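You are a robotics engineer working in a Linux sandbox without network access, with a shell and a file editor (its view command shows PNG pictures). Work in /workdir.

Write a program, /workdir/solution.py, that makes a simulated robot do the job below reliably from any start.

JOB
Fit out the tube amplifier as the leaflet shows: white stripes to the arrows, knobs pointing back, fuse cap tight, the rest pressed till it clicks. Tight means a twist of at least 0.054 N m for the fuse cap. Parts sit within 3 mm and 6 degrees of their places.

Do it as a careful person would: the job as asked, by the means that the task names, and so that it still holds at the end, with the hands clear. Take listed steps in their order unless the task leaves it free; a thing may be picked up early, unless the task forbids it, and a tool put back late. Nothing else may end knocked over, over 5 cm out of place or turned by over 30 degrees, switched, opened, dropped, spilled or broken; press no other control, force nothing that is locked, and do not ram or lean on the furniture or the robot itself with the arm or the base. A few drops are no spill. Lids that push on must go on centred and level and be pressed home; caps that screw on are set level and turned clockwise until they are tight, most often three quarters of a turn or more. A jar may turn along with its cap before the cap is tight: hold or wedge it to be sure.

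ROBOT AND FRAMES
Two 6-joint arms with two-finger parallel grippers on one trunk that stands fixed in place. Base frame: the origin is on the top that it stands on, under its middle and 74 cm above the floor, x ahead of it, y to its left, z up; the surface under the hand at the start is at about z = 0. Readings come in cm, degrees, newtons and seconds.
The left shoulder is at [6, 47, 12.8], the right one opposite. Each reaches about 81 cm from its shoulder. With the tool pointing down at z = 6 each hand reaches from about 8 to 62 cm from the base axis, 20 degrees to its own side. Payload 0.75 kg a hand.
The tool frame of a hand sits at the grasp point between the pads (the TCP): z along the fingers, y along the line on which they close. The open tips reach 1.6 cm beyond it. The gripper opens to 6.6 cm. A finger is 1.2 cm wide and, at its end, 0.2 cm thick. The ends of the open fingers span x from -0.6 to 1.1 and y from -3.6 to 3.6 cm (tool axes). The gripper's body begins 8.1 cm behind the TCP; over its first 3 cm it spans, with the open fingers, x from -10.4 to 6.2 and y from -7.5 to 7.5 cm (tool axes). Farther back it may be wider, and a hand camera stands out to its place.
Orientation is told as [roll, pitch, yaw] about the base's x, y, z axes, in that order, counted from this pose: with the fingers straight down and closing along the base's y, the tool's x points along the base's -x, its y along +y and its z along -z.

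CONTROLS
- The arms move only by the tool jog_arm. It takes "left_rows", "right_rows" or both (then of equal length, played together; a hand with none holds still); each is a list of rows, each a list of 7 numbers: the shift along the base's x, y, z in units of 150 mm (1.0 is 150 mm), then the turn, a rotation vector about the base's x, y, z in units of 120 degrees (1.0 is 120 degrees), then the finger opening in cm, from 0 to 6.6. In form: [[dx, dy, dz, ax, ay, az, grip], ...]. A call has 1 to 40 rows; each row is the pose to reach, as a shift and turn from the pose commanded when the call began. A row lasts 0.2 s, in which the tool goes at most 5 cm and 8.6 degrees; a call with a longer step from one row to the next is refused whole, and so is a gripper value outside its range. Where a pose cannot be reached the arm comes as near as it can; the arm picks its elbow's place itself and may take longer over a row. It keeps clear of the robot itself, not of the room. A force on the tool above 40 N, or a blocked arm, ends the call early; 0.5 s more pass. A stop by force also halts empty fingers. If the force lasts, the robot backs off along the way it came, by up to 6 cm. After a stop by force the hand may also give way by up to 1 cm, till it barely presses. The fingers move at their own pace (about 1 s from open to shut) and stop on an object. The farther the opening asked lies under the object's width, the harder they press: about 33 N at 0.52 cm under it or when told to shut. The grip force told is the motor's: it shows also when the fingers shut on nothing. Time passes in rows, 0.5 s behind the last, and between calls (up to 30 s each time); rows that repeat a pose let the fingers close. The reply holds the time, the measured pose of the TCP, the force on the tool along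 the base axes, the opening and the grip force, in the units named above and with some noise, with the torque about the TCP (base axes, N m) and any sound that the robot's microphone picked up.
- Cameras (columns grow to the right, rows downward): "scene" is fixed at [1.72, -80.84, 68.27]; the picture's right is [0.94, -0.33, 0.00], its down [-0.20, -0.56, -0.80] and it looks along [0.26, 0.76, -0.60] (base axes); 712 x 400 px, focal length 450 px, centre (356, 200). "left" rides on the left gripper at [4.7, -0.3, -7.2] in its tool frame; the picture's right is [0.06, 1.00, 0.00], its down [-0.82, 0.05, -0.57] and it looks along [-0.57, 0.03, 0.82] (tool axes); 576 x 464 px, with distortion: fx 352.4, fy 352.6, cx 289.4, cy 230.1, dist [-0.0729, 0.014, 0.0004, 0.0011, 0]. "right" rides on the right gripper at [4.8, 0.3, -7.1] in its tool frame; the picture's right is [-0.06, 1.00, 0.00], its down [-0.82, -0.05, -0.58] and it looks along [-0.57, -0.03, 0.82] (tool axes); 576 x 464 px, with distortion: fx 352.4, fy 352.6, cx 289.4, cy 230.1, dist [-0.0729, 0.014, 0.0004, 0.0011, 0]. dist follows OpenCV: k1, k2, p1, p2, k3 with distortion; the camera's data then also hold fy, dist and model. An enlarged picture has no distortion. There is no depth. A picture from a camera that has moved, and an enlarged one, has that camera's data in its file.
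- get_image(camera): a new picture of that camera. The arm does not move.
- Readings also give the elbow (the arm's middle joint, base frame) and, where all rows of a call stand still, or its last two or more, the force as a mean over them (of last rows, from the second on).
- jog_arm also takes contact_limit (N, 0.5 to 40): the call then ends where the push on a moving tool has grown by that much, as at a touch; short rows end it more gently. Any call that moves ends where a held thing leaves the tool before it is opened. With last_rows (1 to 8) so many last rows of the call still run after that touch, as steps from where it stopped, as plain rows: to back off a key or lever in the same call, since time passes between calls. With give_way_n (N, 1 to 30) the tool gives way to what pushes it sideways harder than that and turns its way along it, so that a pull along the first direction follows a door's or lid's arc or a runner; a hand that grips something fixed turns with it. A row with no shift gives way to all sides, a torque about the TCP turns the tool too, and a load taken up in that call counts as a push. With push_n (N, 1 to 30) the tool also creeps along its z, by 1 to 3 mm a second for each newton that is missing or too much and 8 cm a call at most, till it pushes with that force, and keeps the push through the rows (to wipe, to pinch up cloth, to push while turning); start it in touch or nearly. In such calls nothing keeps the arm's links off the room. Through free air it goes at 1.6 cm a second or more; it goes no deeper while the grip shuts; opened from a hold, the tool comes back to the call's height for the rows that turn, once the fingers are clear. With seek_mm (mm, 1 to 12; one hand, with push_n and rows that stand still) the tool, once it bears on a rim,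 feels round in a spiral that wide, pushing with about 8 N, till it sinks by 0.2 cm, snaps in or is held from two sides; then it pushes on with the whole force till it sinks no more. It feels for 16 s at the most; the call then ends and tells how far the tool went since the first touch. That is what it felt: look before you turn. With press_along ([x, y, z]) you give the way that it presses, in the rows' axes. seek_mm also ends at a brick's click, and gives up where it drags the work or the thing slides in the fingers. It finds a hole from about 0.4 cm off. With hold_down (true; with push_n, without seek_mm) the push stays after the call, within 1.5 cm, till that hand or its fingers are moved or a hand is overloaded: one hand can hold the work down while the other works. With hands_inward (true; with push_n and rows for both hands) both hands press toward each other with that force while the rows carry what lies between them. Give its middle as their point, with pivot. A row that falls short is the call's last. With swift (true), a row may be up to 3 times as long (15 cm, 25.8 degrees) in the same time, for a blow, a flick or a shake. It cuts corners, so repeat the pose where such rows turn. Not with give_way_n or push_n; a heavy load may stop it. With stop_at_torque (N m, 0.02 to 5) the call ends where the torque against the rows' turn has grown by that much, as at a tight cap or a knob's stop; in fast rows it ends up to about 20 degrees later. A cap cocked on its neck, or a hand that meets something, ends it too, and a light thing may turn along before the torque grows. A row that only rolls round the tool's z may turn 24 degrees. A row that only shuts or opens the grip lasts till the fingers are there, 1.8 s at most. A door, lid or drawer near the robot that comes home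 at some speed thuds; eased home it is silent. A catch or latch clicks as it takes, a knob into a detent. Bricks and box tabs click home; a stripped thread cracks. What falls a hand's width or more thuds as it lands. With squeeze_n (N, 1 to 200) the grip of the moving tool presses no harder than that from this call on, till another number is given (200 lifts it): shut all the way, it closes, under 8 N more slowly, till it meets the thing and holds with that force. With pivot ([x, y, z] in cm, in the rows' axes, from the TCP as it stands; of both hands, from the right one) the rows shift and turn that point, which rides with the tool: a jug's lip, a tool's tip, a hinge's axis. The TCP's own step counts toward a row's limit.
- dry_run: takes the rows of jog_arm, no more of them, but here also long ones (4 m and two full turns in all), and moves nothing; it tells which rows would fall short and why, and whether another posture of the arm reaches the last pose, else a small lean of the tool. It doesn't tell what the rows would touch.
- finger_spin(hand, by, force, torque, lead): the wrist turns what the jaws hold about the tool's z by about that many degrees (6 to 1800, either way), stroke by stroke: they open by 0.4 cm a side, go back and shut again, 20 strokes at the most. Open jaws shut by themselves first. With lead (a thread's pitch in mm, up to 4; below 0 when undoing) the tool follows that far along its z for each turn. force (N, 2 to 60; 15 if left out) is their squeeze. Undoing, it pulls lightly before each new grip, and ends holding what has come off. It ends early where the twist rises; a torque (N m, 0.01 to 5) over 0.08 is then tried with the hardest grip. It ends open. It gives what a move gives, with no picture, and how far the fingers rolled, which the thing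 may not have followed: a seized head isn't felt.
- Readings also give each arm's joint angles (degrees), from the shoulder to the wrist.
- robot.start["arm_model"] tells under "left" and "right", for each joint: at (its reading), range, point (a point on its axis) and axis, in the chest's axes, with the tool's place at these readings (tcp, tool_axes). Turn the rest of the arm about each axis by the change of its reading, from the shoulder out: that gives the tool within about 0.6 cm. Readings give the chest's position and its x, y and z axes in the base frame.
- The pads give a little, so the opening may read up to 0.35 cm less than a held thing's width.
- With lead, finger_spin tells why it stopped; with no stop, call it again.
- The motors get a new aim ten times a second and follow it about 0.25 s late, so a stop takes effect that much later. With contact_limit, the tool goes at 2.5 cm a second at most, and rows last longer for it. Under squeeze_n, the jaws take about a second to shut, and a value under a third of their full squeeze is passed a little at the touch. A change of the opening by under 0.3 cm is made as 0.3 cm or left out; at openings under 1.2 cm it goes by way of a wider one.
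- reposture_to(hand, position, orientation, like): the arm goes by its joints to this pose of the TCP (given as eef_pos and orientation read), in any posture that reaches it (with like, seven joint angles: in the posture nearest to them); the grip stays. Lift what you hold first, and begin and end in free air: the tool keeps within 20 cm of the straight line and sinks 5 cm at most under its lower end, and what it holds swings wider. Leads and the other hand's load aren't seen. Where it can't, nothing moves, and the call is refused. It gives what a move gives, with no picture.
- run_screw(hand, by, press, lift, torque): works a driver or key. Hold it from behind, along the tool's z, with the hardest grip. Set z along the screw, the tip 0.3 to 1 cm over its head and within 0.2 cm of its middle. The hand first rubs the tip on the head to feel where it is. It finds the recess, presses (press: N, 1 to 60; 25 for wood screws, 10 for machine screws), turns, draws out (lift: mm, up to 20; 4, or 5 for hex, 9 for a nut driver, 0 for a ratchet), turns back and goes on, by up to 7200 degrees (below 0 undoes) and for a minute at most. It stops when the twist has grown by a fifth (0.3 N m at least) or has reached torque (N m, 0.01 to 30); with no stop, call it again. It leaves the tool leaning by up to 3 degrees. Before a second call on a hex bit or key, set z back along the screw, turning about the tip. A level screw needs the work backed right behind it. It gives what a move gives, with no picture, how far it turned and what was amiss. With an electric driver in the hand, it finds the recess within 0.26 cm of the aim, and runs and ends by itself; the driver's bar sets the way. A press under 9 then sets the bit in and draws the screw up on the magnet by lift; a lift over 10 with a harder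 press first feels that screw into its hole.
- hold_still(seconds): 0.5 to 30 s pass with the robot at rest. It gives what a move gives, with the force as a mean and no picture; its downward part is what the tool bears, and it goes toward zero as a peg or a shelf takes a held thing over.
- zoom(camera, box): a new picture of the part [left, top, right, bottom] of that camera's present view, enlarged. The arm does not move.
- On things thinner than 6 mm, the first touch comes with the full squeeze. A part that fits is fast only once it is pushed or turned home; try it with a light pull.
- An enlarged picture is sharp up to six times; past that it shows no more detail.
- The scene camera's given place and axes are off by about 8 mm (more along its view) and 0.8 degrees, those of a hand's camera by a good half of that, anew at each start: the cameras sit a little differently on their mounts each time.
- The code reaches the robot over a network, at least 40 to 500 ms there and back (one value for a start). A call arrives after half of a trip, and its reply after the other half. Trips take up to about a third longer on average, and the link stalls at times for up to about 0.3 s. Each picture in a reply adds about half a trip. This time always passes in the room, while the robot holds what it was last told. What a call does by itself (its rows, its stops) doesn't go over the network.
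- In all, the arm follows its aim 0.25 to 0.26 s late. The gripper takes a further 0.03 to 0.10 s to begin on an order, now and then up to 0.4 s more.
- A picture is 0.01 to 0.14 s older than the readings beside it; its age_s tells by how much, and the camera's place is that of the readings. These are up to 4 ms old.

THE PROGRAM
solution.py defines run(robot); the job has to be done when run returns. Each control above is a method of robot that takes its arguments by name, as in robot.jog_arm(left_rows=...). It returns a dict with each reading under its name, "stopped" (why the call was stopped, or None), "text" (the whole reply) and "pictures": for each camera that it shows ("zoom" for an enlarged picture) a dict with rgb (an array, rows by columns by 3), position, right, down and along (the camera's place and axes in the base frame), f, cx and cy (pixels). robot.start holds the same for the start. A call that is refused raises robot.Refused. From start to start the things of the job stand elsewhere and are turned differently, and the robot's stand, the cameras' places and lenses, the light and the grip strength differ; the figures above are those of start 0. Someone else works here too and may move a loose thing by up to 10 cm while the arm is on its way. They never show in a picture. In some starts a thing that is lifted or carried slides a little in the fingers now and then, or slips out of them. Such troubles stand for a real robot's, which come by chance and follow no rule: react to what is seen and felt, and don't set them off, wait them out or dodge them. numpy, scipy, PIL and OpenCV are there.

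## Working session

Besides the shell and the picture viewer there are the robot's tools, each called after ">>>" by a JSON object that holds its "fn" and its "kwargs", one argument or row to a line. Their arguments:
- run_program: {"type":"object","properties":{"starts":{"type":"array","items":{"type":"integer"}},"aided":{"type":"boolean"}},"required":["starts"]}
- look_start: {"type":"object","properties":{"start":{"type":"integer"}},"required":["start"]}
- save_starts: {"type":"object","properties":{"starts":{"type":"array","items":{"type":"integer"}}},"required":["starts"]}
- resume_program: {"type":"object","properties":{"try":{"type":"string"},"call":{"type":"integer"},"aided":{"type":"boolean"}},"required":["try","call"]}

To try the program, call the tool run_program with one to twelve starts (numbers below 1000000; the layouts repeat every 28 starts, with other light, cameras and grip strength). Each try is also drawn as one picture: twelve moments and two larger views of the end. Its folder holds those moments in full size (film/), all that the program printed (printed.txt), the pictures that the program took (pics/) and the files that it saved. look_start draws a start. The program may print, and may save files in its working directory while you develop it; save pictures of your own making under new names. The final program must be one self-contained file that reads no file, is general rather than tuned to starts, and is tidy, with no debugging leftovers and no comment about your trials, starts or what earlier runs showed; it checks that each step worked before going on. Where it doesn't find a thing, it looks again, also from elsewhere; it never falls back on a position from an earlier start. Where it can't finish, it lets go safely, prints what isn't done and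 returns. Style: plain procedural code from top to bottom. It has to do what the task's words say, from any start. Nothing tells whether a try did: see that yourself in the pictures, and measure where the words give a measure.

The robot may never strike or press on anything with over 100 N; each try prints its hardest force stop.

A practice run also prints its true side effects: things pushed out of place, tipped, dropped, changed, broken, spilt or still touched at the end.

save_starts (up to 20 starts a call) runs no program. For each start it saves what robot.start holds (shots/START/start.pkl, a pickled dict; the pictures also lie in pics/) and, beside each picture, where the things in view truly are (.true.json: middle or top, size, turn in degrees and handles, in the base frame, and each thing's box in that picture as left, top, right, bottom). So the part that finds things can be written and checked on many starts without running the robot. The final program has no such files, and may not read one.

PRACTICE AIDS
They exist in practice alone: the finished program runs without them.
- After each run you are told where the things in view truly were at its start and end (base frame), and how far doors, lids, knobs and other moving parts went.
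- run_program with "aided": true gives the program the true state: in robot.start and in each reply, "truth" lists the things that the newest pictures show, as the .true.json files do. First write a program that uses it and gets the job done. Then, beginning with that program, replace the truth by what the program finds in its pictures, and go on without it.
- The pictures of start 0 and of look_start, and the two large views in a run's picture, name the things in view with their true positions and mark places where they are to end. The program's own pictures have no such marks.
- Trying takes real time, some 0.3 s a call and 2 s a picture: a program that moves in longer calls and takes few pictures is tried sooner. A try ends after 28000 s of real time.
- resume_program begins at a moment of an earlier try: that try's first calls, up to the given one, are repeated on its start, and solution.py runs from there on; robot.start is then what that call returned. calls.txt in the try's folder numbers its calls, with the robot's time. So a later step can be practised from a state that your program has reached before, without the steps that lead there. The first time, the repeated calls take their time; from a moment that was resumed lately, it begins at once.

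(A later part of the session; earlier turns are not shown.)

```bash
cd /workdir; cat src/01_geometry.py src/02_space.py src/03_motion.py
```

```text
"""Fit out the tube amplifier with two arms and their hand cameras.

The arms are first calibrated on the lettering of the chassis and the table is surveyed. Each part is
then found, picked up, passed to the other hand where reach or grasp ask for it, measured in the
fingers, pressed or screwed home and checked. Lengths are in cm, angles in radians, poses 4x4 matrices.
"""
import itertools

import cv2
import numpy as np
from scipy.sparse.csgraph import dijkstra
from scipy.spatial.transform import Rotation

DEG = np.pi / 180
X, Y, Z = 0, 1, 2
HANDS = ('left', 'right')
OTHER = {'left': 'right', 'right': 'left'}
RANDOM = np.random.default_rng(1)
cv2.setNumThreads(1)

world = {}  # all that is known about the robot and the table; filled in by begin()


class Setback(Exception):
    """A step did not work out; the message tells what was seen or felt."""


# ---------------------------------------------------------------- poses

def turn(axis, angle):
    """Rotation about a coordinate axis; an array of angles gives an array of poses."""
    angle = np.asarray(angle, float)
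    pose = np.zeros(angle.shape + (4, 4)) + np.eye(4)
    i, j = (axis + 1) % 3, (axis + 2) % 3
    pose[..., i, i] = pose[..., j, j] = np.cos(angle)
    pose[..., j, i] = np.sin(angle)
    pose[..., i, j] = -np.sin(angle)
    return pose


def shift(x, y, z):
    offset = np.stack(np.broadcast_arrays(x, y, z), -1)
    pose = np.zeros(offset.shape[:-1] + (4, 4)) + np.eye(4)
    pose[..., :3, 3] = offset
    return pose


def frame(rotation, origin):
    pose = np.zeros(np.shape(rotation)[:-2] + (4, 4)) + np.eye(4)
    pose[..., :3, :3] = rotation
    pose[..., :3, 3] = origin
    return pose


def inverse(pose):
    back = np.swapaxes(pose[..., :3, :3], -1, -2)
    return frame(back, -(back @ pose[..., :3, 3:])[..., 0])


def nudge(step):
    """Pose from six numbers: a rotation vector and a shift."""
    step = np.asarray(step, float)
    return frame(Rotation.from_rotvec(step[..., :3]).as_matrix(), step[..., 3:])


def rotation_vector(pose):
    return Rotation.from_matrix(pose[..., :3, :3]).as_rotvec()


def difference(a, b):
    """Rotation vector and shift, in base axes, that lead from pose a to pose b."""
    return np.concatenate([rotation_vector(b @ inverse(a)), b[..., :3, 3] - a[..., :3, 3]], -1)


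def apply(pose, points):
    """Points (n, 3) carried by one pose or by each of an array of poses."""
    points = np.asarray(points, float)
    if points.ndim == 1:
        return pose[..., :3, :3] @ points + pose[..., :3, 3]
    return points @ np.swapaxes(pose[..., :3, :3], -1, -2) + pose[..., None, :3, 3]


def length(vectors):
    return np.sqrt(np.square(vectors).sum(-1))


def unit(vectors):
    return vectors / np.maximum(length(vectors), 1e-9)[..., None]


def wrap(angle):
    return (angle + np.pi) % (2 * np.pi) - np.pi


def heading(vector):
    return np.arctan2(vector[..., Y], vector[..., X])


def angle_between(a, b):
    return np.arccos(np.clip((unit(a) * unit(b)).sum(-1), -1, 1))


def grid(*values):
    """All combinations of the values, as one flat array for each."""
    return [a.ravel() for a in np.meshgrid(*values, indexing='ij')]


def solve(residuals, size, rounds=6, outlier=2.0, start=None):
    """Robust Gauss-Newton fit of parameters with a unit normal prior; gives them and their covariance."""
    values = np.zeros(size) if start is None else start
    for _ in range(rounds):
        now = residuals(values)
        slope = np.array([residuals(values + 1e-3 * e) - now for e in np.eye(size)]).T / 1e-3
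        weight = 1 / (1 + (now / outlier) ** 2)
        normal = slope.T @ (slope * weight[:, None]) + np.eye(size)
        values = values - np.linalg.solve(normal, slope.T @ (weight * now) + values)
    return values, np.linalg.inv(normal)


# ---------------------------------------------------------------- kinematics

UPPER_ARM, ELBOW_STEP, FOREARM, HAND_LENGTH = 30.0, 5.955, 30.0, 19.97
SHOULDER = {'left': np.array([6, 47, 12.8]), 'right': np.array([6, -47, 12.8])}
JOINT_SIGN = {'left': np.array([-1, 1, 1, -1, 1, -1]), 'right': np.ones(6)}
JOINT_LOW = np.array([-150, -98, 21, -168, 12, -168]) * DEG
JOINT_HIGH = np.array([150, 66, 170, 168, 120, 168]) * DEG
JOINT_PLAY = np.array([0.2, 0.17, 0.17, 0.15, 0.1, 0.26]) * DEG  # the friction band of unloaded joints
JOINT_STIFFNESS = np.array([75, 230, 190, 40, 75, 22])  # N m per radian
FINGERS_DOWN = turn(Y, np.pi)


def links(hand, q):
    """Poses of upper arm, forearm and tool as the motors would tell them."""
    upper = shift(*SHOULDER[hand]) @ turn(Z, q[..., 0]) @ turn(Y, q[..., 1])
    fore = upper @ shift(ELBOW_STEP, 0, UPPER_ARM) @ turn(Y, q[..., 2])
    wrist = fore @ shift(0, 0, FOREARM) @ turn(Z, q[..., 3]) @ turn(Y, q[..., 4]) @ turn(Z, q[..., 5])
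    return upper, fore, wrist @ shift(0, 0, HAND_LENGTH)


def true_links(hand, q):
    arm = world[hand]
    upper, fore, tool = (arm['base'] @ link for link in links(hand, q + arm['offset']))
    return upper, fore, tool @ arm['fingers']


def tool_pose(hand, q=None):
    """Where the tool truly is at these joint readings, or now."""
    return true_links(hand, world[hand]['q'] if q is None else q)[2]


def joints_for(hand, pose):
    """Joint readings that bring the tool truly to the pose, and whether they are within reach."""
    pose = inverse(world[hand]['base']) @ pose @ inverse(world[hand]['fingers'])
    wrist = pose[..., :3, 3] - HAND_LENGTH * pose[..., :3, 2] - SHOULDER[hand]
    upper, lean = np.hypot(UPPER_ARM, ELBOW_STEP), np.arctan2(ELBOW_STEP, UPPER_ARM)
    cosine = (length(wrist) ** 2 - upper ** 2 - FOREARM ** 2) / (2 * upper * FOREARM)
    bend = np.arccos(np.clip(cosine, -1, 1))
    waist = heading(wrist)
    shoulder = (np.arctan2(length(wrist[..., :2]), wrist[..., Z]) - lean
                - np.arctan2(FOREARM * np.sin(bend), upper + FOREARM * np.cos(bend)))
    rest = turn(Y, -shoulder - bend - lean) @ turn(Z, -waist) @ pose
    q = np.stack([waist, shoulder, bend + lean, heading(rest[..., :3, 2]), np.arccos(np.clip(rest[..., 2, 2], -1, 1)),
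                  np.arctan2(rest[..., 2, 1], -rest[..., 2, 0])], -1) - world[hand]['offset']
    return q, joint_margin(q) > 0


def joint_margin(q):
    return np.minimum(q - JOINT_LOW, JOINT_HIGH - q).min(-1)


def refine_joints(hand, q, told, precision):
    """Sharpen coarse joint readings with the finer tool pose that is told beside them."""
    def residuals(step):
        return difference(links(hand, q + step * 0.3 * DEG)[2], told) / np.repeat(precision, 3)
    return q + solve(residuals, 6, rounds=2, outlier=1e6)[0] * 0.3 * DEG


# ---------------------------------------------------------------- room to move

OPEN = 6.6
FINGER_TIP = 1.6
BODY_BALLS = np.array([(0, y, -9.5, 1.9) for y in range(-6, 7, 2)] + [
    (5, 0, -8.4, 1.3), (3, 0, -9.2, 1.3), (-8.8, -0.8, -11.3, 2.9), (-8.8, 0.8, -11.3, 2.9), (-5, 0, -12.5, 2),
    (0, 0, -12.5, 3.3), (0, 0, -16.5, 3)], float)
UPPER_BALLS = np.array([(0, 0, z, 4) for z in (5, 11, 17, 23, 29)], float)
FORE_BALLS = np.array([(0, 0, z, radius) for z, radius in ((30, 4.2), (26, 4), (22, 3.7), (17, 3.7), (12, 4), (6, 5), (0, 5.5))])
ARM_BALL_COUNT = len(FORE_BALLS) + len(UPPER_BALLS)
TABLE_LEFT, TABLE_BACK = 59, 72  # walls may stand right behind these edges


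def finger_balls(opening, dense=False):
    """Both fingers as balls (x, y, z, radius) in the tool frame."""
    height = np.array([0.15, 0.55, 1.1, 1.8, 2.7, 3.9, 5.3, 6.8, 8.4])
    radius = np.array([0.15, 0.22, 0.32, 0.45, 0.6, 0.78, 0.95, 0.95, 0.9])
    if dense:
        height, radius = (np.interp(np.arange(0, 8.1, 0.25), np.arange(9), values) for values in (height, radius))
    across = np.minimum(0.65 + 0.3 * height, 2.75) - radius
    rails = np.linspace(-1, 1, 5 if dense else 3)
    return np.vstack([np.c_[0.1 + rail * across, side * (opening / 2 + 0.08 * height + radius), FINGER_TIP - height, radius]
                      [:4 if rail == 0 and not dense else None] for side in (-1, 1) for rail in rails])


def gripper_balls(opening):
    return np.vstack([finger_balls(opening), BODY_BALLS])


def carry(pose, balls):
    """Balls carried by one pose or by each of an array of poses."""
    centres = apply(pose, balls[:, :3])
    return np.concatenate([centres, np.broadcast_to(balls[:, 3:], centres.shape[:-1] + (1,))], -1)


def arm_balls(hand, q=None, opening=None, load=None):
    """An arm as balls in the base frame, the gripper's (and its load's) first."""
    upper, fore, tool = true_links(hand, world[hand]['q'] if q is None else q)
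    front = gripper_balls(world[hand]['width'] if opening is None else opening)
    front = front if load is None else np.vstack([front, load])
    return np.concatenate([carry(tool, front), carry(fore, FORE_BALLS), carry(upper, UPPER_BALLS)], -2)


def box(pose, half):
    return {'pose': pose, 'into': inverse(pose), 'half': np.array(half, float), 'round': False}


def cylinder(pose, radius, low, high):
    return dict(box(pose @ shift(0, 0, (low + high) / 2), (radius, radius, (high - low) / 2)), round=True)


def distance_to(solid, points):
    """Signed distance of points from a box or cylinder."""
    local = np.abs(points @ solid['into'][:3, :3].T + solid['into'][:3, 3])
    if solid['round']:
        local[..., X] = np.hypot(local[..., X], local[..., Y])
        local[..., Y] = -1e3
    local -= solid['half']
    x, y, z = local[..., X], local[..., Y], local[..., Z]
    outside = np.sqrt(np.maximum(x, 0) ** 2 + np.maximum(y, 0) ** 2 + np.maximum(z, 0) ** 2)
    return outside + np.minimum(np.maximum(np.maximum(x, y), z), 0)


def gap_to_solids(balls, solids, enough=4.0):
    """Least distance of each set of balls from the solids; more than `enough` is not told apart."""
    gap = np.full(balls.shape[:-1], enough)
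    centres, radius = balls[..., :3].reshape(-1, 3), balls[..., 3].ravel()
    lowest = centres[:, Z] - radius - enough
    for solid in solids:
        extent = np.abs(solid['pose'][:3, :3]) @ solid['half']
        near = np.flatnonzero(lowest < solid['pose'][Z, 3] + extent[Z])
        for axis in (X, Y):
            near = near[np.abs(centres[near, axis] - solid['pose'][axis, 3]) < extent[axis] + radius[near] + enough]
        gap.flat[near] = np.minimum(gap.flat[near], distance_to(solid, centres[near]) - radius[near])
    return gap.min(-1)


def gap_at(points, solids):
    return gap_to_solids(np.concatenate([points, 0 * points[..., :1]], -1)[..., None, :], solids)


def gap_between(a, b):
    """Least distance between sets of balls; leading dimensions broadcast."""
    a, b = a.astype(np.float32), b.astype(np.float32)
    square = (np.square(a[..., :3]).sum(-1)[..., None] + np.square(b[..., :3]).sum(-1)[..., None, :]
              - 2 * a[..., :3] @ np.swapaxes(b[..., :3], -1, -2))
    return (np.sqrt(np.maximum(square, 0)) - a[..., 3, None] - b[..., None, :, 3]).min((-1, -2))


def robot_stand():
    """The arms' pedestals and the post between them."""
    solids = [cylinder(np.eye(4), 5.2, 0, 5.5), cylinder(np.eye(4), 4.2, 0, 13), cylinder(shift(-12, 0, 0), 9, 54, 76),
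              cylinder(shift(0.5, 0, 11) @ turn(Y, -21 * DEG), 3.5, 0, 55)]
    for x, y, _ in SHOULDER.values():
        solids += [cylinder(shift(x, y, 0), 11, 0, 1), cylinder(shift(x, y, 0), 6.5, 0, 17)]
    return solids


def surroundings(without=()):
    """Everything on the table as boxes and cylinders, leaving out the given parts."""
    solids = robot_stand() + world['fixtures']
    for part in world['parts']:
        if part['holder'] is None and not any(part is other for other in without):
            solids += part_solids(part['kind'], part['pose'])
    return solids


def load_of(hand):
    """The held part as balls in the tool frame, if there is one."""
    for part in world['parts']:
        if part['holder'] == hand:
            return carry(part['in_tool'], part_balls(part['kind']))
    return None


def clearance(hand, q, solids, opening=None, load=None, other=True):
    """Least distance of an arm from the solids, the table, itself and the other arm, for each row of q."""
    opening = world[hand]['width'] if opening is None else opening
    gaps, barred = [], cylinder(shift(*SHOULDER[hand][:2], 0), 11.9, -5, 10.3)  # the robot keeps its hand out of this
    for some in np.array_split(q.reshape(-1, 6), q.size // 1200 + 1):
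        balls = arm_balls(hand, some, opening, load)
        front, _, behind = np.split(balls, [-ARM_BALL_COUNT, 2 - ARM_BALL_COUNT], axis=1)
        walls = np.minimum(np.minimum(TABLE_BACK - balls[..., X], TABLE_LEFT - balls[..., Y]), balls[..., Z]) - balls[..., 3]
        found = [walls.min(-1), gap_to_solids(balls[:, :-len(UPPER_BALLS)], solids), gap_between(front, behind) - 1,
                 gap_to_solids(carry(links(hand, some)[2], gripper_balls(opening)), [barred])]
        if other:
            found.append(gap_between(balls, arm_balls(OTHER[hand], load=load_of(OTHER[hand]))))
        gaps.append(np.min(found, 0))
    return np.concatenate(gaps).reshape(q.shape[:-1])


# ---------------------------------------------------------------- motion

REST = np.array([0, -40, 110, 0, 100, 0]) * DEG
REST_ROWS = 4  # rows that the joints need to creep to their aim


def take_readings(reply):
    """Note where the arms are."""
    for hand in HANDS:
        arm = world[hand]
        q = np.array(reply[hand + '_joint angles'])[[0, 1, 3, 4, 5, 6]] * DEG * JOINT_SIGN[hand]
        told = frame(Rotation.from_euler('xyz', reply[hand + '_orientation'], degrees=True).as_matrix()
                     @ FINGERS_DOWN[:3, :3], reply[hand + '_eef_pos'])
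        arm['q'] = refine_joints(hand, q, told, (0.05 * DEG, 0.01))
        arm['width'] = reply[hand + '_width']
        arm['force'] = np.array(reply[hand + '_force'])
    heard = reply.get('heard', '')
    if 'snap' in heard or 'pop' in heard:  # a part that has snapped in pops when it comes out again
        world['clicked'] = heard.rfind('snap') > heard.rfind('pop')
    for part in world['parts']:
        if part['holder'] is not None and world[part['holder']]['width'] < 0.5 * part['width']:
            forget(part)
            raise Setback(f"the {part['kind']} slipped out of the fingers")
    return reply


def forget(part):
    world['parts'] = [other for other in world['parts'] if other is not part]


def sag_at(q):
    """How far the soft joints give under the arm's weight."""
    fore = q[..., 1] + q[..., 2]
    hand_reach = np.sin(fore) * np.cos(q[..., 4]) + np.cos(fore) * np.sin(q[..., 4]) * np.cos(q[..., 3])
    elbow = 0.55 * np.sin(fore) + 0.11 * hand_reach
    sag = np.zeros(q.shape)
    sag[..., 1], sag[..., 2] = elbow + np.sin(q[..., 1] + 0.2), 1.15 * elbow
    return sag * DEG


def within_play(q, lead):
    """As much of a lead as the joints' friction, which grows with their load, can hold back."""
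    play = JOINT_PLAY + 0.42 * np.abs(sag_at(q))
    return np.clip(lead, -play, play)


def command_for(hand, q, lead):
    """The pose to command so that the joints come to rest at q."""
    return links(hand, q + lead - sag_at(q))[2]


def jog(hand, path, strain=None, **options):
    """Command a list of joint positions, each joint leading by its play in the way that it goes.

    `strain` is how far beyond that the joints are commanded in order to push on something.
    """
    arm = world[hand]
    leads = [arm['lead']]
    for q, step in zip(path, np.diff([arm['q']] + list(path), axis=0)):
        leads.append(within_play(q, leads[-1] + 8 * step))
    ramp = np.minimum(np.arange(1, len(path) + 1) / max(len(path) - 2, 1), 1)[:, None]
    beyond = leads[1:] + arm['strain'] + ramp * ((0 if strain is None else strain) - arm['strain'])
    steps = difference(command_for(hand, arm['q'], arm['lead'] + arm['strain']), command_for(hand, np.array(path), beyond))
    rows = np.c_[steps[:, 3:] / 15, steps[:, :3] / (120 * DEG), np.full(len(steps), arm['grip'])]
    arm.update(lead=np.zeros(6), strain=np.zeros(6))
    reply = take_readings(world['robot'].jog_arm(**{hand + '_rows': rows.tolist()}, **options))
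    reply['cut_short'] = bool(reply['stopped']) or 'out of reach' in reply['text']
    if not reply['cut_short']:
        arm['lead'] = within_play(arm['q'], path[-1] + leads[-1] - arm['q'])
        arm['strain'] = (path[-1] + beyond[-1] - arm['q'] - arm['lead']) * (strain is not None)
    return reply


def strain_for(hand, point, force):
    """How far the soft joints have to be commanded beyond where they are to bear on a point with a force."""
    q, riding = world[hand]['q'], apply(inverse(tool_pose(hand)), point)
    levers = (apply(tool_pose(hand, q + 1e-4 * np.eye(6)), riding) - point) / 1e-4
    return levers @ force / 100 / JOINT_STIFFNESS


def in_steps(hand, start, goal, stride):
    """Joint positions on the straight way from start (left out) to goal, at most a stride of the tool apart."""
    fine = start + (goal - start) * np.linspace(0, 1, 21)[:, None]
    tools = links(hand, fine)[2]
    steps = difference(tools[:-1], tools[1:])
    count = int(20 * max(length(steps[:, 3:]).max() / stride, length(steps[:, :3]).max() / (6.5 * DEG))) + 1
    return start + (goal - start) * np.linspace(0, 1, count + 1)[1:, None]


def follow(hand, corners, stride=3.5):
    """Go through the joint positions in straight lines; a stop on the way is a setback."""
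    for corner in corners:
        for _ in range(8):
            path = in_steps(hand, world[hand]['q'], corner, stride)
            reply = jog(hand, list(path[:24]) + [path[:24][-1]] * REST_ROWS)
            if reply['stopped']:
                raise Setback(f"the {hand} arm was stopped: {reply['stopped']}")
            if len(path) <= 24 or reply['cut_short']:
                break
        off = difference(tool_pose(hand), tool_pose(hand, corner))
        if length(off[:3]) > 8 * DEG or length(off[3:]) > 3.5:
            raise Setback(f'the {hand} arm fell short of its aim')


def way_is_clear(hand, start, goal, solids, margin):
    path, load = in_steps(hand, start, goal, 1.2), load_of(hand)
    return all(clearance(hand, some, solids, load=load).min() > margin for some in (path[len(path) // 12::6], path))


def find_way(hand, start, goal, margin=1.5):
    """Corners of a free way between two joint positions, through a roadmap whose edges are tried when needed."""
    solids, load, ends = surroundings(), load_of(hand), np.array([start, goal])
    margins = np.minimum(margin, 0.8 * clearance(hand, ends, solids, load=load) - 0.02)
    if way_is_clear(hand, start, goal, solids, margin):
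        return [goal]
    tools = tool_pose(hand, ends)[:, None]
    steps = np.array([2, 5, 10, 16])
    escapes = np.concatenate([shift(0, 0, steps) @ tools, tools @ shift(0, 0, -steps)], 1).reshape(-1, 4, 4)
    escapes, ok = joints_for(hand, escapes)
    share, spread = RANDOM.uniform(0, 1, (300, 1)).round(1), RANDOM.uniform(5, 40, (300, 1)) * DEG
    scatter = start + share * (goal - start) + spread * RANDOM.normal([0, -0.4, -0.2, 0, 0, 0], 0.7, (300, 6))
    nodes = np.vstack([escapes[ok], np.clip(scatter, JOINT_LOW, JOINT_HIGH)])
    nodes = np.vstack([ends, nodes[clearance(hand, nodes, solids, load=load) > margin + 0.2]])
    margins = np.r_[margins, np.full(len(nodes) - 2, margin)]
    cost = length((nodes[:, None] - nodes) * [2, 2, 1.5, 0.7, 0.7, 0.5]) ** 1.4 + 0.15
    tried = np.zeros(cost.shape, bool)
    for _ in range(150):
        before, route = dijkstra(cost, indices=1, return_predecessors=True)[1], [0]
        while route[-1] > -1 and route[-1] != 1:
            route.append(before[route[-1]])
        if route[-1] != 1:
            break
        for a, b in zip(route, route[1:]):
            if not tried[a, b] and not way_is_clear(hand, nodes[a], nodes[b], solids, min(margins[a], margins[b])):
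                cost[a, b] = cost[b, a] = np.inf
                break
            tried[a, b] = True
        else:
            return shortened(hand, list(nodes[route]), solids, margin)
    return None


def shortened(hand, corners, solids, margin):
    """The corners after the first, without those that can be cut."""
    kept = corners[:1]
    for corner, after in zip(corners[1:], corners[2:]):
        if not way_is_clear(hand, kept[-1], after, solids, margin):
            kept.append(corner)
    return kept[1:] + corners[-1:]


def travel(hand, goal):
    """Go to a joint position round whatever is in the way; the other arm makes room if it has to."""
    way = find_way(hand, world[hand]['q'], goal)
    if way is None and np.abs(world[OTHER[hand]]['q'] - REST).max() > 5 * DEG and goal is not REST:
        travel(OTHER[hand], REST)
        way = find_way(hand, world[hand]['q'], goal)
    if way is None:
        raise Setback(f'there is no free way for the {hand} arm')
    follow(hand, way)


def line_to(hand, goal, stride):
    """Joint positions that lead the tool in a straight line from where it is to a pose."""
    start = tool_pose(hand)
    step = difference(start, goal)
    count = int(max(length(step[3:]) / stride, length(step[:3]) / (5 * DEG))) + 1
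    share = np.linspace(0, 1, count + 1)[1:, None]
    poses = frame(nudge(step * share)[:, :3, :3] @ start[:3, :3], start[:3, 3] + step[3:] * share)
    path = joints_for(hand, poses)[0]
    if np.abs(np.diff(np.vstack([world[hand]['q'], path]), axis=0)).max() > 35 * DEG or joint_margin(path[-1]) < -5 * DEG:
        raise Setback(f'the {hand} arm cannot go straight there')
    return list(path)


def glide(hand, goal, stride=1.5, **options):
    """Move the tool in a straight line."""
    path = line_to(hand, goal, stride)
    return jog(hand, path + path[-1:] * REST_ROWS, **options)


def settle(hand, goal, point=(0, 0, 0)):
    """Correct the tool's pose till a point that rides with it is near enough, asking less with each try."""
    for enough in (0.07, 0.08, 0.11, 0.16, 0.24, 0.33, 0.45):
        now = tool_pose(hand)
        if max(length(apply(goal, point) - apply(now, point)), 5 * length(difference(now, goal)[:3])) < enough:
            return
        if length(world[hand]['force']) > 20 or glide(hand, goal)['stopped']:
            break
    raise Setback(f'the {hand} hand is held up on its way')


def set_fingers(hand, opening, **options):
    """Open or shut the fingers and wait for them; gives the width that they reach."""
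    world[hand]['grip'] = float(np.clip(opening, 0, OPEN))
    jog(hand, [world[hand]['q']] * 3, **options)
    return world[hand]['width']
```

```bash
cd /workdir; cat src/04_pictures.py src/05_chassis.py
```

```text
# ---------------------------------------------------------------- pictures

def told_camera_pose(picture):
    axes = np.array([picture['right'], picture['down'], picture['along']]).T
    return frame(Rotation.from_matrix(axes).as_matrix(), picture['position'])


def camera_pose(hand, q):
    return tool_pose(hand, q) @ world[hand]['mount']


def project(picture, points, pose=None):
    """Pixels at which points in the base frame appear."""
    pose = picture['pose'] if pose is None else pose
    local = (np.asarray(points) - pose[:3, 3]) @ pose[:3, :3]
    depth = np.maximum(local[..., Z], 0.01)
    x, y = local[..., X] / depth, local[..., Y] / depth
    if 'dist' in picture:
        k1, k2, p1, p2, _ = picture['dist']
        square = np.minimum(x * x + y * y, 3)
        radial = 1 + k1 * square + k2 * square ** 2
        x, y = (x * radial + 2 * p1 * x * y + p2 * (square + 2 * x * x),
                y * radial + 2 * p2 * x * y + p1 * (square + 2 * y * y))
    return np.stack([picture['cx'] + picture['f'] * x, picture['cy'] + picture.get('fy', picture['f']) * y], -1)


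def inside(picture, pixels, border=1):
    height, width = picture['rgb'].shape[:2]
    return ((pixels[..., 0] >= border) & (pixels[..., 0] < width - 1 - border)
            & (pixels[..., 1] >= border) & (pixels[..., 1] < height - 1 - border))


def sample(image, pixels):
    """Image values at an array of pixel positions."""
    flat = np.clip(pixels, -9, 9999).reshape(-1, 2).astype(np.float32)
    padded = np.resize(flat, (len(flat) // 1024 + 1, 1024, 2))
    values = cv2.remap(image, padded, None, cv2.INTER_LINEAR, borderMode=cv2.BORDER_REPLICATE)
    return values.reshape((-1,) + image.shape[2:])[:len(flat)].reshape(pixels.shape[:-1] + image.shape[2:])


def take_picture(hand, around=None, radius=None):
    """A picture from a hand's camera, enlarged about a ball of the given centre and radius if there is one."""
    arm = world[hand]
    if around is None:
        picture = world['robot'].get_image(camera=hand)['pictures'][hand]
    else:
        pose = camera_pose(hand, arm['q'])
        size = np.array(arm['lens']['rgb'].shape[1::-1])
        half = np.clip(arm['lens']['f'] * radius / length(around - pose[:3, 3]) / size[1], 1 / 12, 1 / 2) * size
        middle = np.clip(project(arm['lens'], around, pose), half, size - half)
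        corners = np.r_[middle - half, middle + half].round().astype(int).tolist()
        picture = world['robot'].zoom(camera=hand, box=corners)['pictures']['zoom']
    picture = dict(picture, hand=hand, read=arm['q'])
    arm['q'] = place_picture(picture)
    return dict(picture, stance={h: (world[h]['q'], world[h]['width']) for h in HANDS})


def place_picture(picture):
    """Give a picture the joint positions that its camera's told pose stands for, and its true pose."""
    hand = picture['hand']
    told = shift(*-world[hand]['told_shift']) @ told_camera_pose(picture) @ inverse(world[hand]['told_mount'])
    picture['q'] = refine_joints(hand, picture['read'], told, (0.01 * DEG, 0.01))
    picture['pose'] = camera_pose(hand, picture['q'])
    return picture['q']


def cameras_looking(target, distance, slant, azimuth, roll):
    """Camera poses that have the target a little above the picture's middle, clear of the fingers."""
    return (shift(*target) @ turn(Z, azimuth) @ turn(Y, slant) @ shift(0, 0, distance) @ turn(Y, np.pi)
            @ turn(Z, roll) @ turn(X, -8 * DEG))


def viewpoints(hand, cameras, margin=2.0, other=True):
    """Those of the camera poses that the hand can take: their indices and joint positions."""
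    q, ok = joints_for(hand, cameras @ inverse(world[hand]['mount']))
    index = np.flatnonzero(ok)
    index = index[clearance(hand, q[index], surroundings(), OPEN, load_of(hand), other) > margin]
    return index, q[index]


def outline_mask(picture, balls, grow=0.0):
    """Pixels covered by the convex hull of some balls; those beside or behind the camera are left out."""
    pose = picture['pose']
    mask = np.zeros(picture['rgb'].shape[:2], np.uint8)
    angles = np.arange(0, 360, 30) * DEG
    sight = unit(balls[:, :3] - pose[:3, 3])
    across = unit(np.cross(sight, pose[:3, Y]))
    rims = balls[:, None, :3] + (balls[:, 3] + grow)[:, None, None] * (
        np.cos(angles)[:, None] * across[:, None] + np.sin(angles)[:, None] * np.cross(sight, across)[:, None])
    rims = rims[unit(rims - pose[:3, 3]) @ pose[:3, Z] > 0.3]
    if len(rims) > 2:
        cv2.fillConvexPoly(mask, cv2.convexHull(project(picture, rims).round().astype(np.int32)), 1)
    return mask > 0


def robot_mask(picture, grow=0.15):
    """Pixels in which the robot's fingers and arms hide the scene."""
    if 'robot' not in picture:
        picture['robot'] = np.zeros(picture['rgb'].shape[:2], bool)
        for hand, (q, width) in picture['stance'].items():
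            fingers = np.split(carry(tool_pose(hand, q), finger_balls(width)), 2)
            for finger in fingers:
                picture['robot'] |= outline_mask(picture, finger, grow)
            others = arm_balls(hand, q, width)[2 * len(fingers[0]):]
            for ball in others[len(BODY_BALLS) if hand == picture['hand'] else 0:]:
                picture['robot'] |= outline_mask(picture, ball[None], 1.0)
    return picture['robot']


# ---------------------------------------------------------------- the chassis
# Its frame lies on the table under its middle, x along it and y towards the back, where the transformers are.

DECK = 5.2
SOCKET_TOP = DECK + 1.35
OCTAL_SOCKETS = [(10, 7), (12.8, 0), (-0.4, 0), (6, 0)]
PREAMP_SOCKETS = [(-12.8, 0), (-6.8, 0)]
SHAFTS = [(-11.5, -6.4), (-4, -6.4)]
FUSE_HOLDER, PILOT_POST = (11.2, -6.6), (4, -6.6)
LABELS = [('PREAMP', -12.85, -2.1, 0.73), ('PREAMP', -6.825, -2.1, 0.73), ('POWER', -0.42, -2.79, 0.83),
          ('POWER', 5.97, -2.79, 0.83), ('RECTIFIER', 12.75, -2.79, 0.75), ('FILTER', 9.98, 4.225, 0.825),
          ('VOLUME', -11.54, -8.99, 0.833), ('TONE', -4.025, -8.99, 0.833), ('PILOT', 3.985, -8.99, 0.833),
          ('FUSE', 11.19, -8.99, 0.833)]
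LETTER_WIDTH = dict(A=72, C=72, E=66, F=61, I=27, L=61, M=83, N=72, O=77, P=66, R=72, S=66, T=61, U=72, V=66, W=94)
PLAN_SCALE = 20  # pixels per cm in the drawing of the deck


def lettering(word):
    """A word in bold capitals, 100 pixels to the em."""
    letters = []
    for letter in word:
        image = cv2.putText(np.zeros((130, 130), np.uint8), letter, (15, 100), cv2.FONT_HERSHEY_SIMPLEX, 3, 255, 15)
        x, y, w, h = cv2.boundingRect(image)
        side = 1 if letter in 'ATVW' else 7 if letter == 'I' else 5
        letters.append(np.pad(cv2.resize(image[y:y + h, x:x + w], (LETTER_WIDTH[letter] - 2 * side, 69)),
                              ((0, 0), (side, side))))
    return cv2.GaussianBlur(np.hstack(letters), (0, 0), 3)


def draw_deck():
    """The light marks on the deck from above; columns run along x and rows against y."""
    size = (32 * PLAN_SCALE + 1, 20 * PLAN_SCALE + 1)
    plan = np.zeros(size[::-1], np.uint8)

    def pixel(points):
        return np.array(points) * [PLAN_SCALE, -PLAN_SCALE] + [16 * PLAN_SCALE, 10 * PLAN_SCALE]

    def fill(points, shade=255):
        cv2.fillConvexPoly(plan, (pixel(points) * 16).round().astype(np.int32), shade, cv2.LINE_AA, 4)

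    def disc(centre, radius, shade):
        angles = np.arange(0, 360, 10) * DEG
        fill(np.add(centre, (radius - 0.03) * np.c_[np.cos(angles), np.sin(angles)]), shade)

    for word, x, y, em in LABELS:
        text, scale = lettering(word), em * PLAN_SCALE / 100
        place = np.c_[scale * np.eye(2), pixel((x, y)) - scale * (np.array(text.shape[::-1]) - 1) / 2]
        np.maximum(plan, cv2.warpAffine(text, place, size), out=plan)
    for (x, y), angle in itertools.product(SHAFTS, range(-120, 121, 30)):
        half, near, far = (0.04, 1.87, 2.2) if angle else (0.09, 1.84, 2.59)
        tick = [(-half, near, 0), (half, near, 0), (half, far, 0), (-half, far, 0)]
        fill(apply(shift(x - 0.015, y, 0) @ turn(Z, angle * DEG), tick)[:, :2])
    for x, y in OCTAL_SOCKETS:
        fill([(x - 0.33, y - 2.36), (x + 0.33, y - 2.36), (x, y - 1.79)])
        disc((x, y), 1.64, 230)
        disc((x, y), 0.48, 0)
        for angle in (22.5 + 45 * np.arange(8)) * DEG:
            disc((x + 0.8725 * np.cos(angle), y + 0.8725 * np.sin(angle)), 0.137, 0)
    for centre in PREAMP_SOCKETS:
        disc(centre, 1.23, 130)
        disc(centre, 0.7, 0)
    return cv2.GaussianBlur(plan.astype(np.float32), (0, 0), 0.9)


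def deck_marks(plan):
    """Pieces of the drawing that can be found again in pictures: their places and their patterns."""
    spots = [(x, y, DECK, 0.4 * em * len(word) if len(word) < 9 else 2.2, 0.4) for word, x, y, em in LABELS]
    spots += [(x, y, SOCKET_TOP, 1.15, 1.15) for x, y in OCTAL_SOCKETS]
    for x, y in SHAFTS:
        spots += [(x, y + 2.1, DECK, 1.35, 0.65), (x - 1.95, y, DECK, 0.45, 1.35), (x + 1.95, y, DECK, 0.45, 1.35)]
    marks = []
    for x, y, z, half_x, half_y in spots:
        size = (2 * int(half_x * PLAN_SCALE) + 1, 2 * int(half_y * PLAN_SCALE) + 1)
        marks.append((np.array([x, y, z]), cv2.getRectSubPix(plan, size, ((16 + x) * PLAN_SCALE, (10 - y) * PLAN_SCALE))))
    return marks


def from_above(picture, image, plane, half_size, scale, pose=None):
    """The image as seen square on to a plane, and which of its pixels are in the picture."""
    columns, rows = np.meshgrid(np.arange(-half_size[0], half_size[0] + 1), np.arange(half_size[1], -half_size[1] - 1, -1))
    pixels = project(picture, apply(plane, np.stack([columns, rows, 0 * rows], -1) / scale), pose)
    return sample(image, pixels), inside(picture, pixels)


def peak(scores):
    """Highest score and its position (column, row), to a fraction of a pixel; None on the border."""
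    row, column = np.unravel_index(scores.argmax(), scores.shape)
    if not (0 < row < scores.shape[0] - 1 and 0 < column < scores.shape[1] - 1):
        return scores.max(), None
    sides = np.array([scores[row, column - 1:column + 2], scores[row - 1:row + 2, column]])
    bend = np.minimum(sides[:, 0] - 2 * sides[:, 1] + sides[:, 2], -1e-9)
    return scores.max(), np.array([column, row]) + 0.5 * (sides[:, 0] - sides[:, 2]) / bend


def match_marks(picture, camera, search):
    """Marks of the deck and the pixels at which they are seen, for a camera pose in the chassis frame."""
    grey = picture['rgb'].astype(np.float32).mean(2)
    reach = int(search * PLAN_SCALE)
    places, pixels = [], []
    for place, pattern in world['marks']:
        half = np.array(pattern.shape[::-1]) // 2 + reach
        if not inside(picture, project(picture, place, camera), -search * picture['f'] / 25):
            continue
        patch, seen = from_above(picture, grey, shift(*place), half, PLAN_SCALE, camera)
        scores = cv2.matchTemplate(patch, pattern, cv2.TM_CCOEFF_NORMED)
        scores[cv2.matchTemplate(1 - seen.astype(np.float32), np.ones_like(pattern), cv2.TM_CCORR) > 0.5] = 0
        score, at = peak(scores)
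        if score > 0.62 and at is not None:
            places.append(place)
            pixels.append(project(picture, place + np.r_[(at - reach) * [1, -1], 0] / PLAN_SCALE, camera))
    return np.reshape(places, (-1, 3)), np.reshape(pixels, (-1, 2))


def fit_camera(picture, camera, places, pixels, doubt, noise):
    """The camera pose that explains the marks' pixels best, within a doubt (angle, distance) of the given one."""
    scale = np.repeat(doubt, 3)
    step = solve(lambda s: (project(picture, places, camera @ nudge(s * scale)) - pixels).ravel() / noise, 6)[0]
    return camera @ nudge(step * scale)


def read_marks(picture, camera, searches=(2.5, 0.8, 0.3)):
    """Close in on the deck's marks from a rough camera pose: gives the pose, the marks and their pixels."""
    for search in searches:
        places, pixels = match_marks(picture, camera, search)
        if len(places) < 4:
            return None
        misses = pixels - project(picture, places, camera)
        agree = length(misses[:, None] - misses) < 0.04 * picture['f']
        agree = agree[agree.sum(1).argmax()]
        noise = (0.4 + search) * picture['f'] / 350
        camera = fit_camera(picture, camera, places[agree], pixels[agree], (3 * DEG, 2), noise)
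    good = length(pixels - project(picture, places, camera)) < 1.2 * picture['f'] / 350
    return (camera, places[good], pixels[good]) if good.sum() >= 4 else None


def socket_discs(picture):
    """Places at which the picture shows something like the light disc of an octal socket."""
    scale, half, pose = 8, np.array([240, 240]), picture['pose']
    middle = pose[:3, 3] + pose[:3, Z] * (SOCKET_TOP - pose[Z, 3]) / min(pose[Z, Z], -0.3)
    plane = shift(middle[X], middle[Y], SOCKET_TOP)
    view, seen = from_above(picture, picture['rgb'].astype(np.float32).mean(2), plane, half, scale)
    light = np.log(cv2.GaussianBlur(view, (0, 0), 1) + 10)
    angles = np.arange(0, 360, 30) * DEG
    rims = [[np.roll(light, (radius * scale * way).round().astype(int), (0, 1)) for radius in (1.25, 2.1)]
            for way in np.c_[np.cos(angles), np.sin(angles)]]
    scores = cv2.GaussianBlur(np.sort([inner - outer for inner, outer in rims], 0)[1] * seen, (0, 0), 1.5)
    rows, columns = np.nonzero((scores > 0.12) & (scores == cv2.dilate(scores, np.ones((21, 21)))))
    best = np.argsort(-scores[rows, columns])[:6]
    return middle[:2] + (np.c_[columns, rows][best] - half) * [1, -1] / scale


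def guess_chassis(picture):
    """Chassis poses that put two or more sockets on discs in the picture, the likeliest first."""
    discs, sockets = socket_discs(picture), np.array(OCTAL_SOCKETS)
    guesses = []
    for (a, b), (c, d) in itertools.product(itertools.combinations(sockets, 2), itertools.permutations(discs, 2)):
        if abs(length(d - c) / length(b - a) - 1) < 0.12:
            pose = shift(*(c + d) / 2, 0) @ turn(Z, heading(d - c) - heading(b - a)) @ shift(*-(a + b) / 2, 0)
            misses = length(apply(pose, np.c_[sockets, np.zeros(4)])[:, None, :2] - discs).min(1)
            guesses.append((np.minimum(misses, 1.5).sum(), pose))
    return [pose for _, pose in sorted(guesses, key=lambda guess: guess[0])]


def find_chassis(pictures):
    """The chassis' pose from whichever of the pictures shows most of its marks, or None."""
    best, most = None, 7
    for picture in pictures:
        for guess in guess_chassis(picture)[:4]:
            found = read_marks(picture, inverse(guess) @ picture['pose'])
            if found is not None and len(found[1]) > most:
                best, most = level(picture['pose'] @ inverse(found[0]) @ shift(0, 0, DECK)), len(found[1])
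    return best


def level(pose):
    """The nearest pose that stands flat on the table."""
    return shift(pose[X, 3], pose[Y, 3], 0) @ turn(Z, heading(pose[:3, X]))


def calibrate(sightings):
    """Fit joint offsets, camera mounts, arm bases and the chassis' place to the marks seen; gives the misfit."""
    doubts = [np.array([1, 1, 1, 3, 3, 3]) * DEG, np.array([0.6 * DEG] * 3 + [0.35, 0.35, 0.8]),
              np.array([0.15 * DEG] * 3 + [0.1] * 3)]
    common_doubt, chassis_doubt = np.array([0.5 * DEG] * 2 + [0.5]), np.array([3 * DEG, 3, 3])
    chassis = world['chassis']

    def adopt(values):
        roll, pitch, height = values[36:39] * common_doubt
        for hand, own in zip(HANDS, values[:36].reshape(2, 3, 6) * doubts):
            arm, shoulder = world[hand], shift(*SHOULDER[hand])
            arm['offset'], arm['mount'] = own[0], arm['told_mount'] @ nudge(own[1])
            arm['base'] = nudge([roll, pitch, 0, 0, 0, height]) @ shoulder @ nudge(own[2]) @ inverse(shoulder)
        yaw, x, y = values[39:] * chassis_doubt
        world['chassis'] = chassis @ shift(x, y, 0) @ turn(Z, yaw)

    def residuals(values):
        adopt(values)
        misses = []
        for hand in HANDS:
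            own = [sighting for sighting in sightings if sighting[0]['hand'] == hand]
            cameras = inverse(world['chassis']) @ camera_pose(hand, np.reshape([p['q'] for p, _, _ in own], (-1, 6)))
            misses += [(project(picture, places, camera) - pixels).ravel() * 350 / picture['f'] / 0.4
                       for (picture, places, pixels), camera in zip(own, cameras)]
        return np.concatenate(misses)

    values = solve(residuals, 42, rounds=3, outlier=1e3)[0]
    values = solve(residuals, 42, rounds=4, start=values)[0]
    return 0.4 * np.percentile(np.abs(residuals(values)), 90)


def chassis_solids(chassis):
    solids = [box(chassis @ shift(0, 0, DECK / 2), (16, 10, DECK / 2)),
              box(chassis @ shift(-11.1, 7, 5.3), (3.7, 2.7, 5.3)), box(chassis @ shift(-0.7, 6.9, 6), (4.8, 2.9, 6))]
    posts = [(spot, 1.65, SOCKET_TOP) for spot in OCTAL_SOCKETS] + [(spot, 1.25, DECK + 0.8) for spot in PREAMP_SOCKETS]
    posts += [(spot, 0.35, DECK + 1.55) for spot in SHAFTS] + [(FUSE_HOLDER, 0.7, DECK + 2.05), (PILOT_POST, 0.6, DECK + 1)]
    return solids + [cylinder(chassis @ shift(x, y, 0), radius, DECK, top) for (x, y), radius, top in posts]
```

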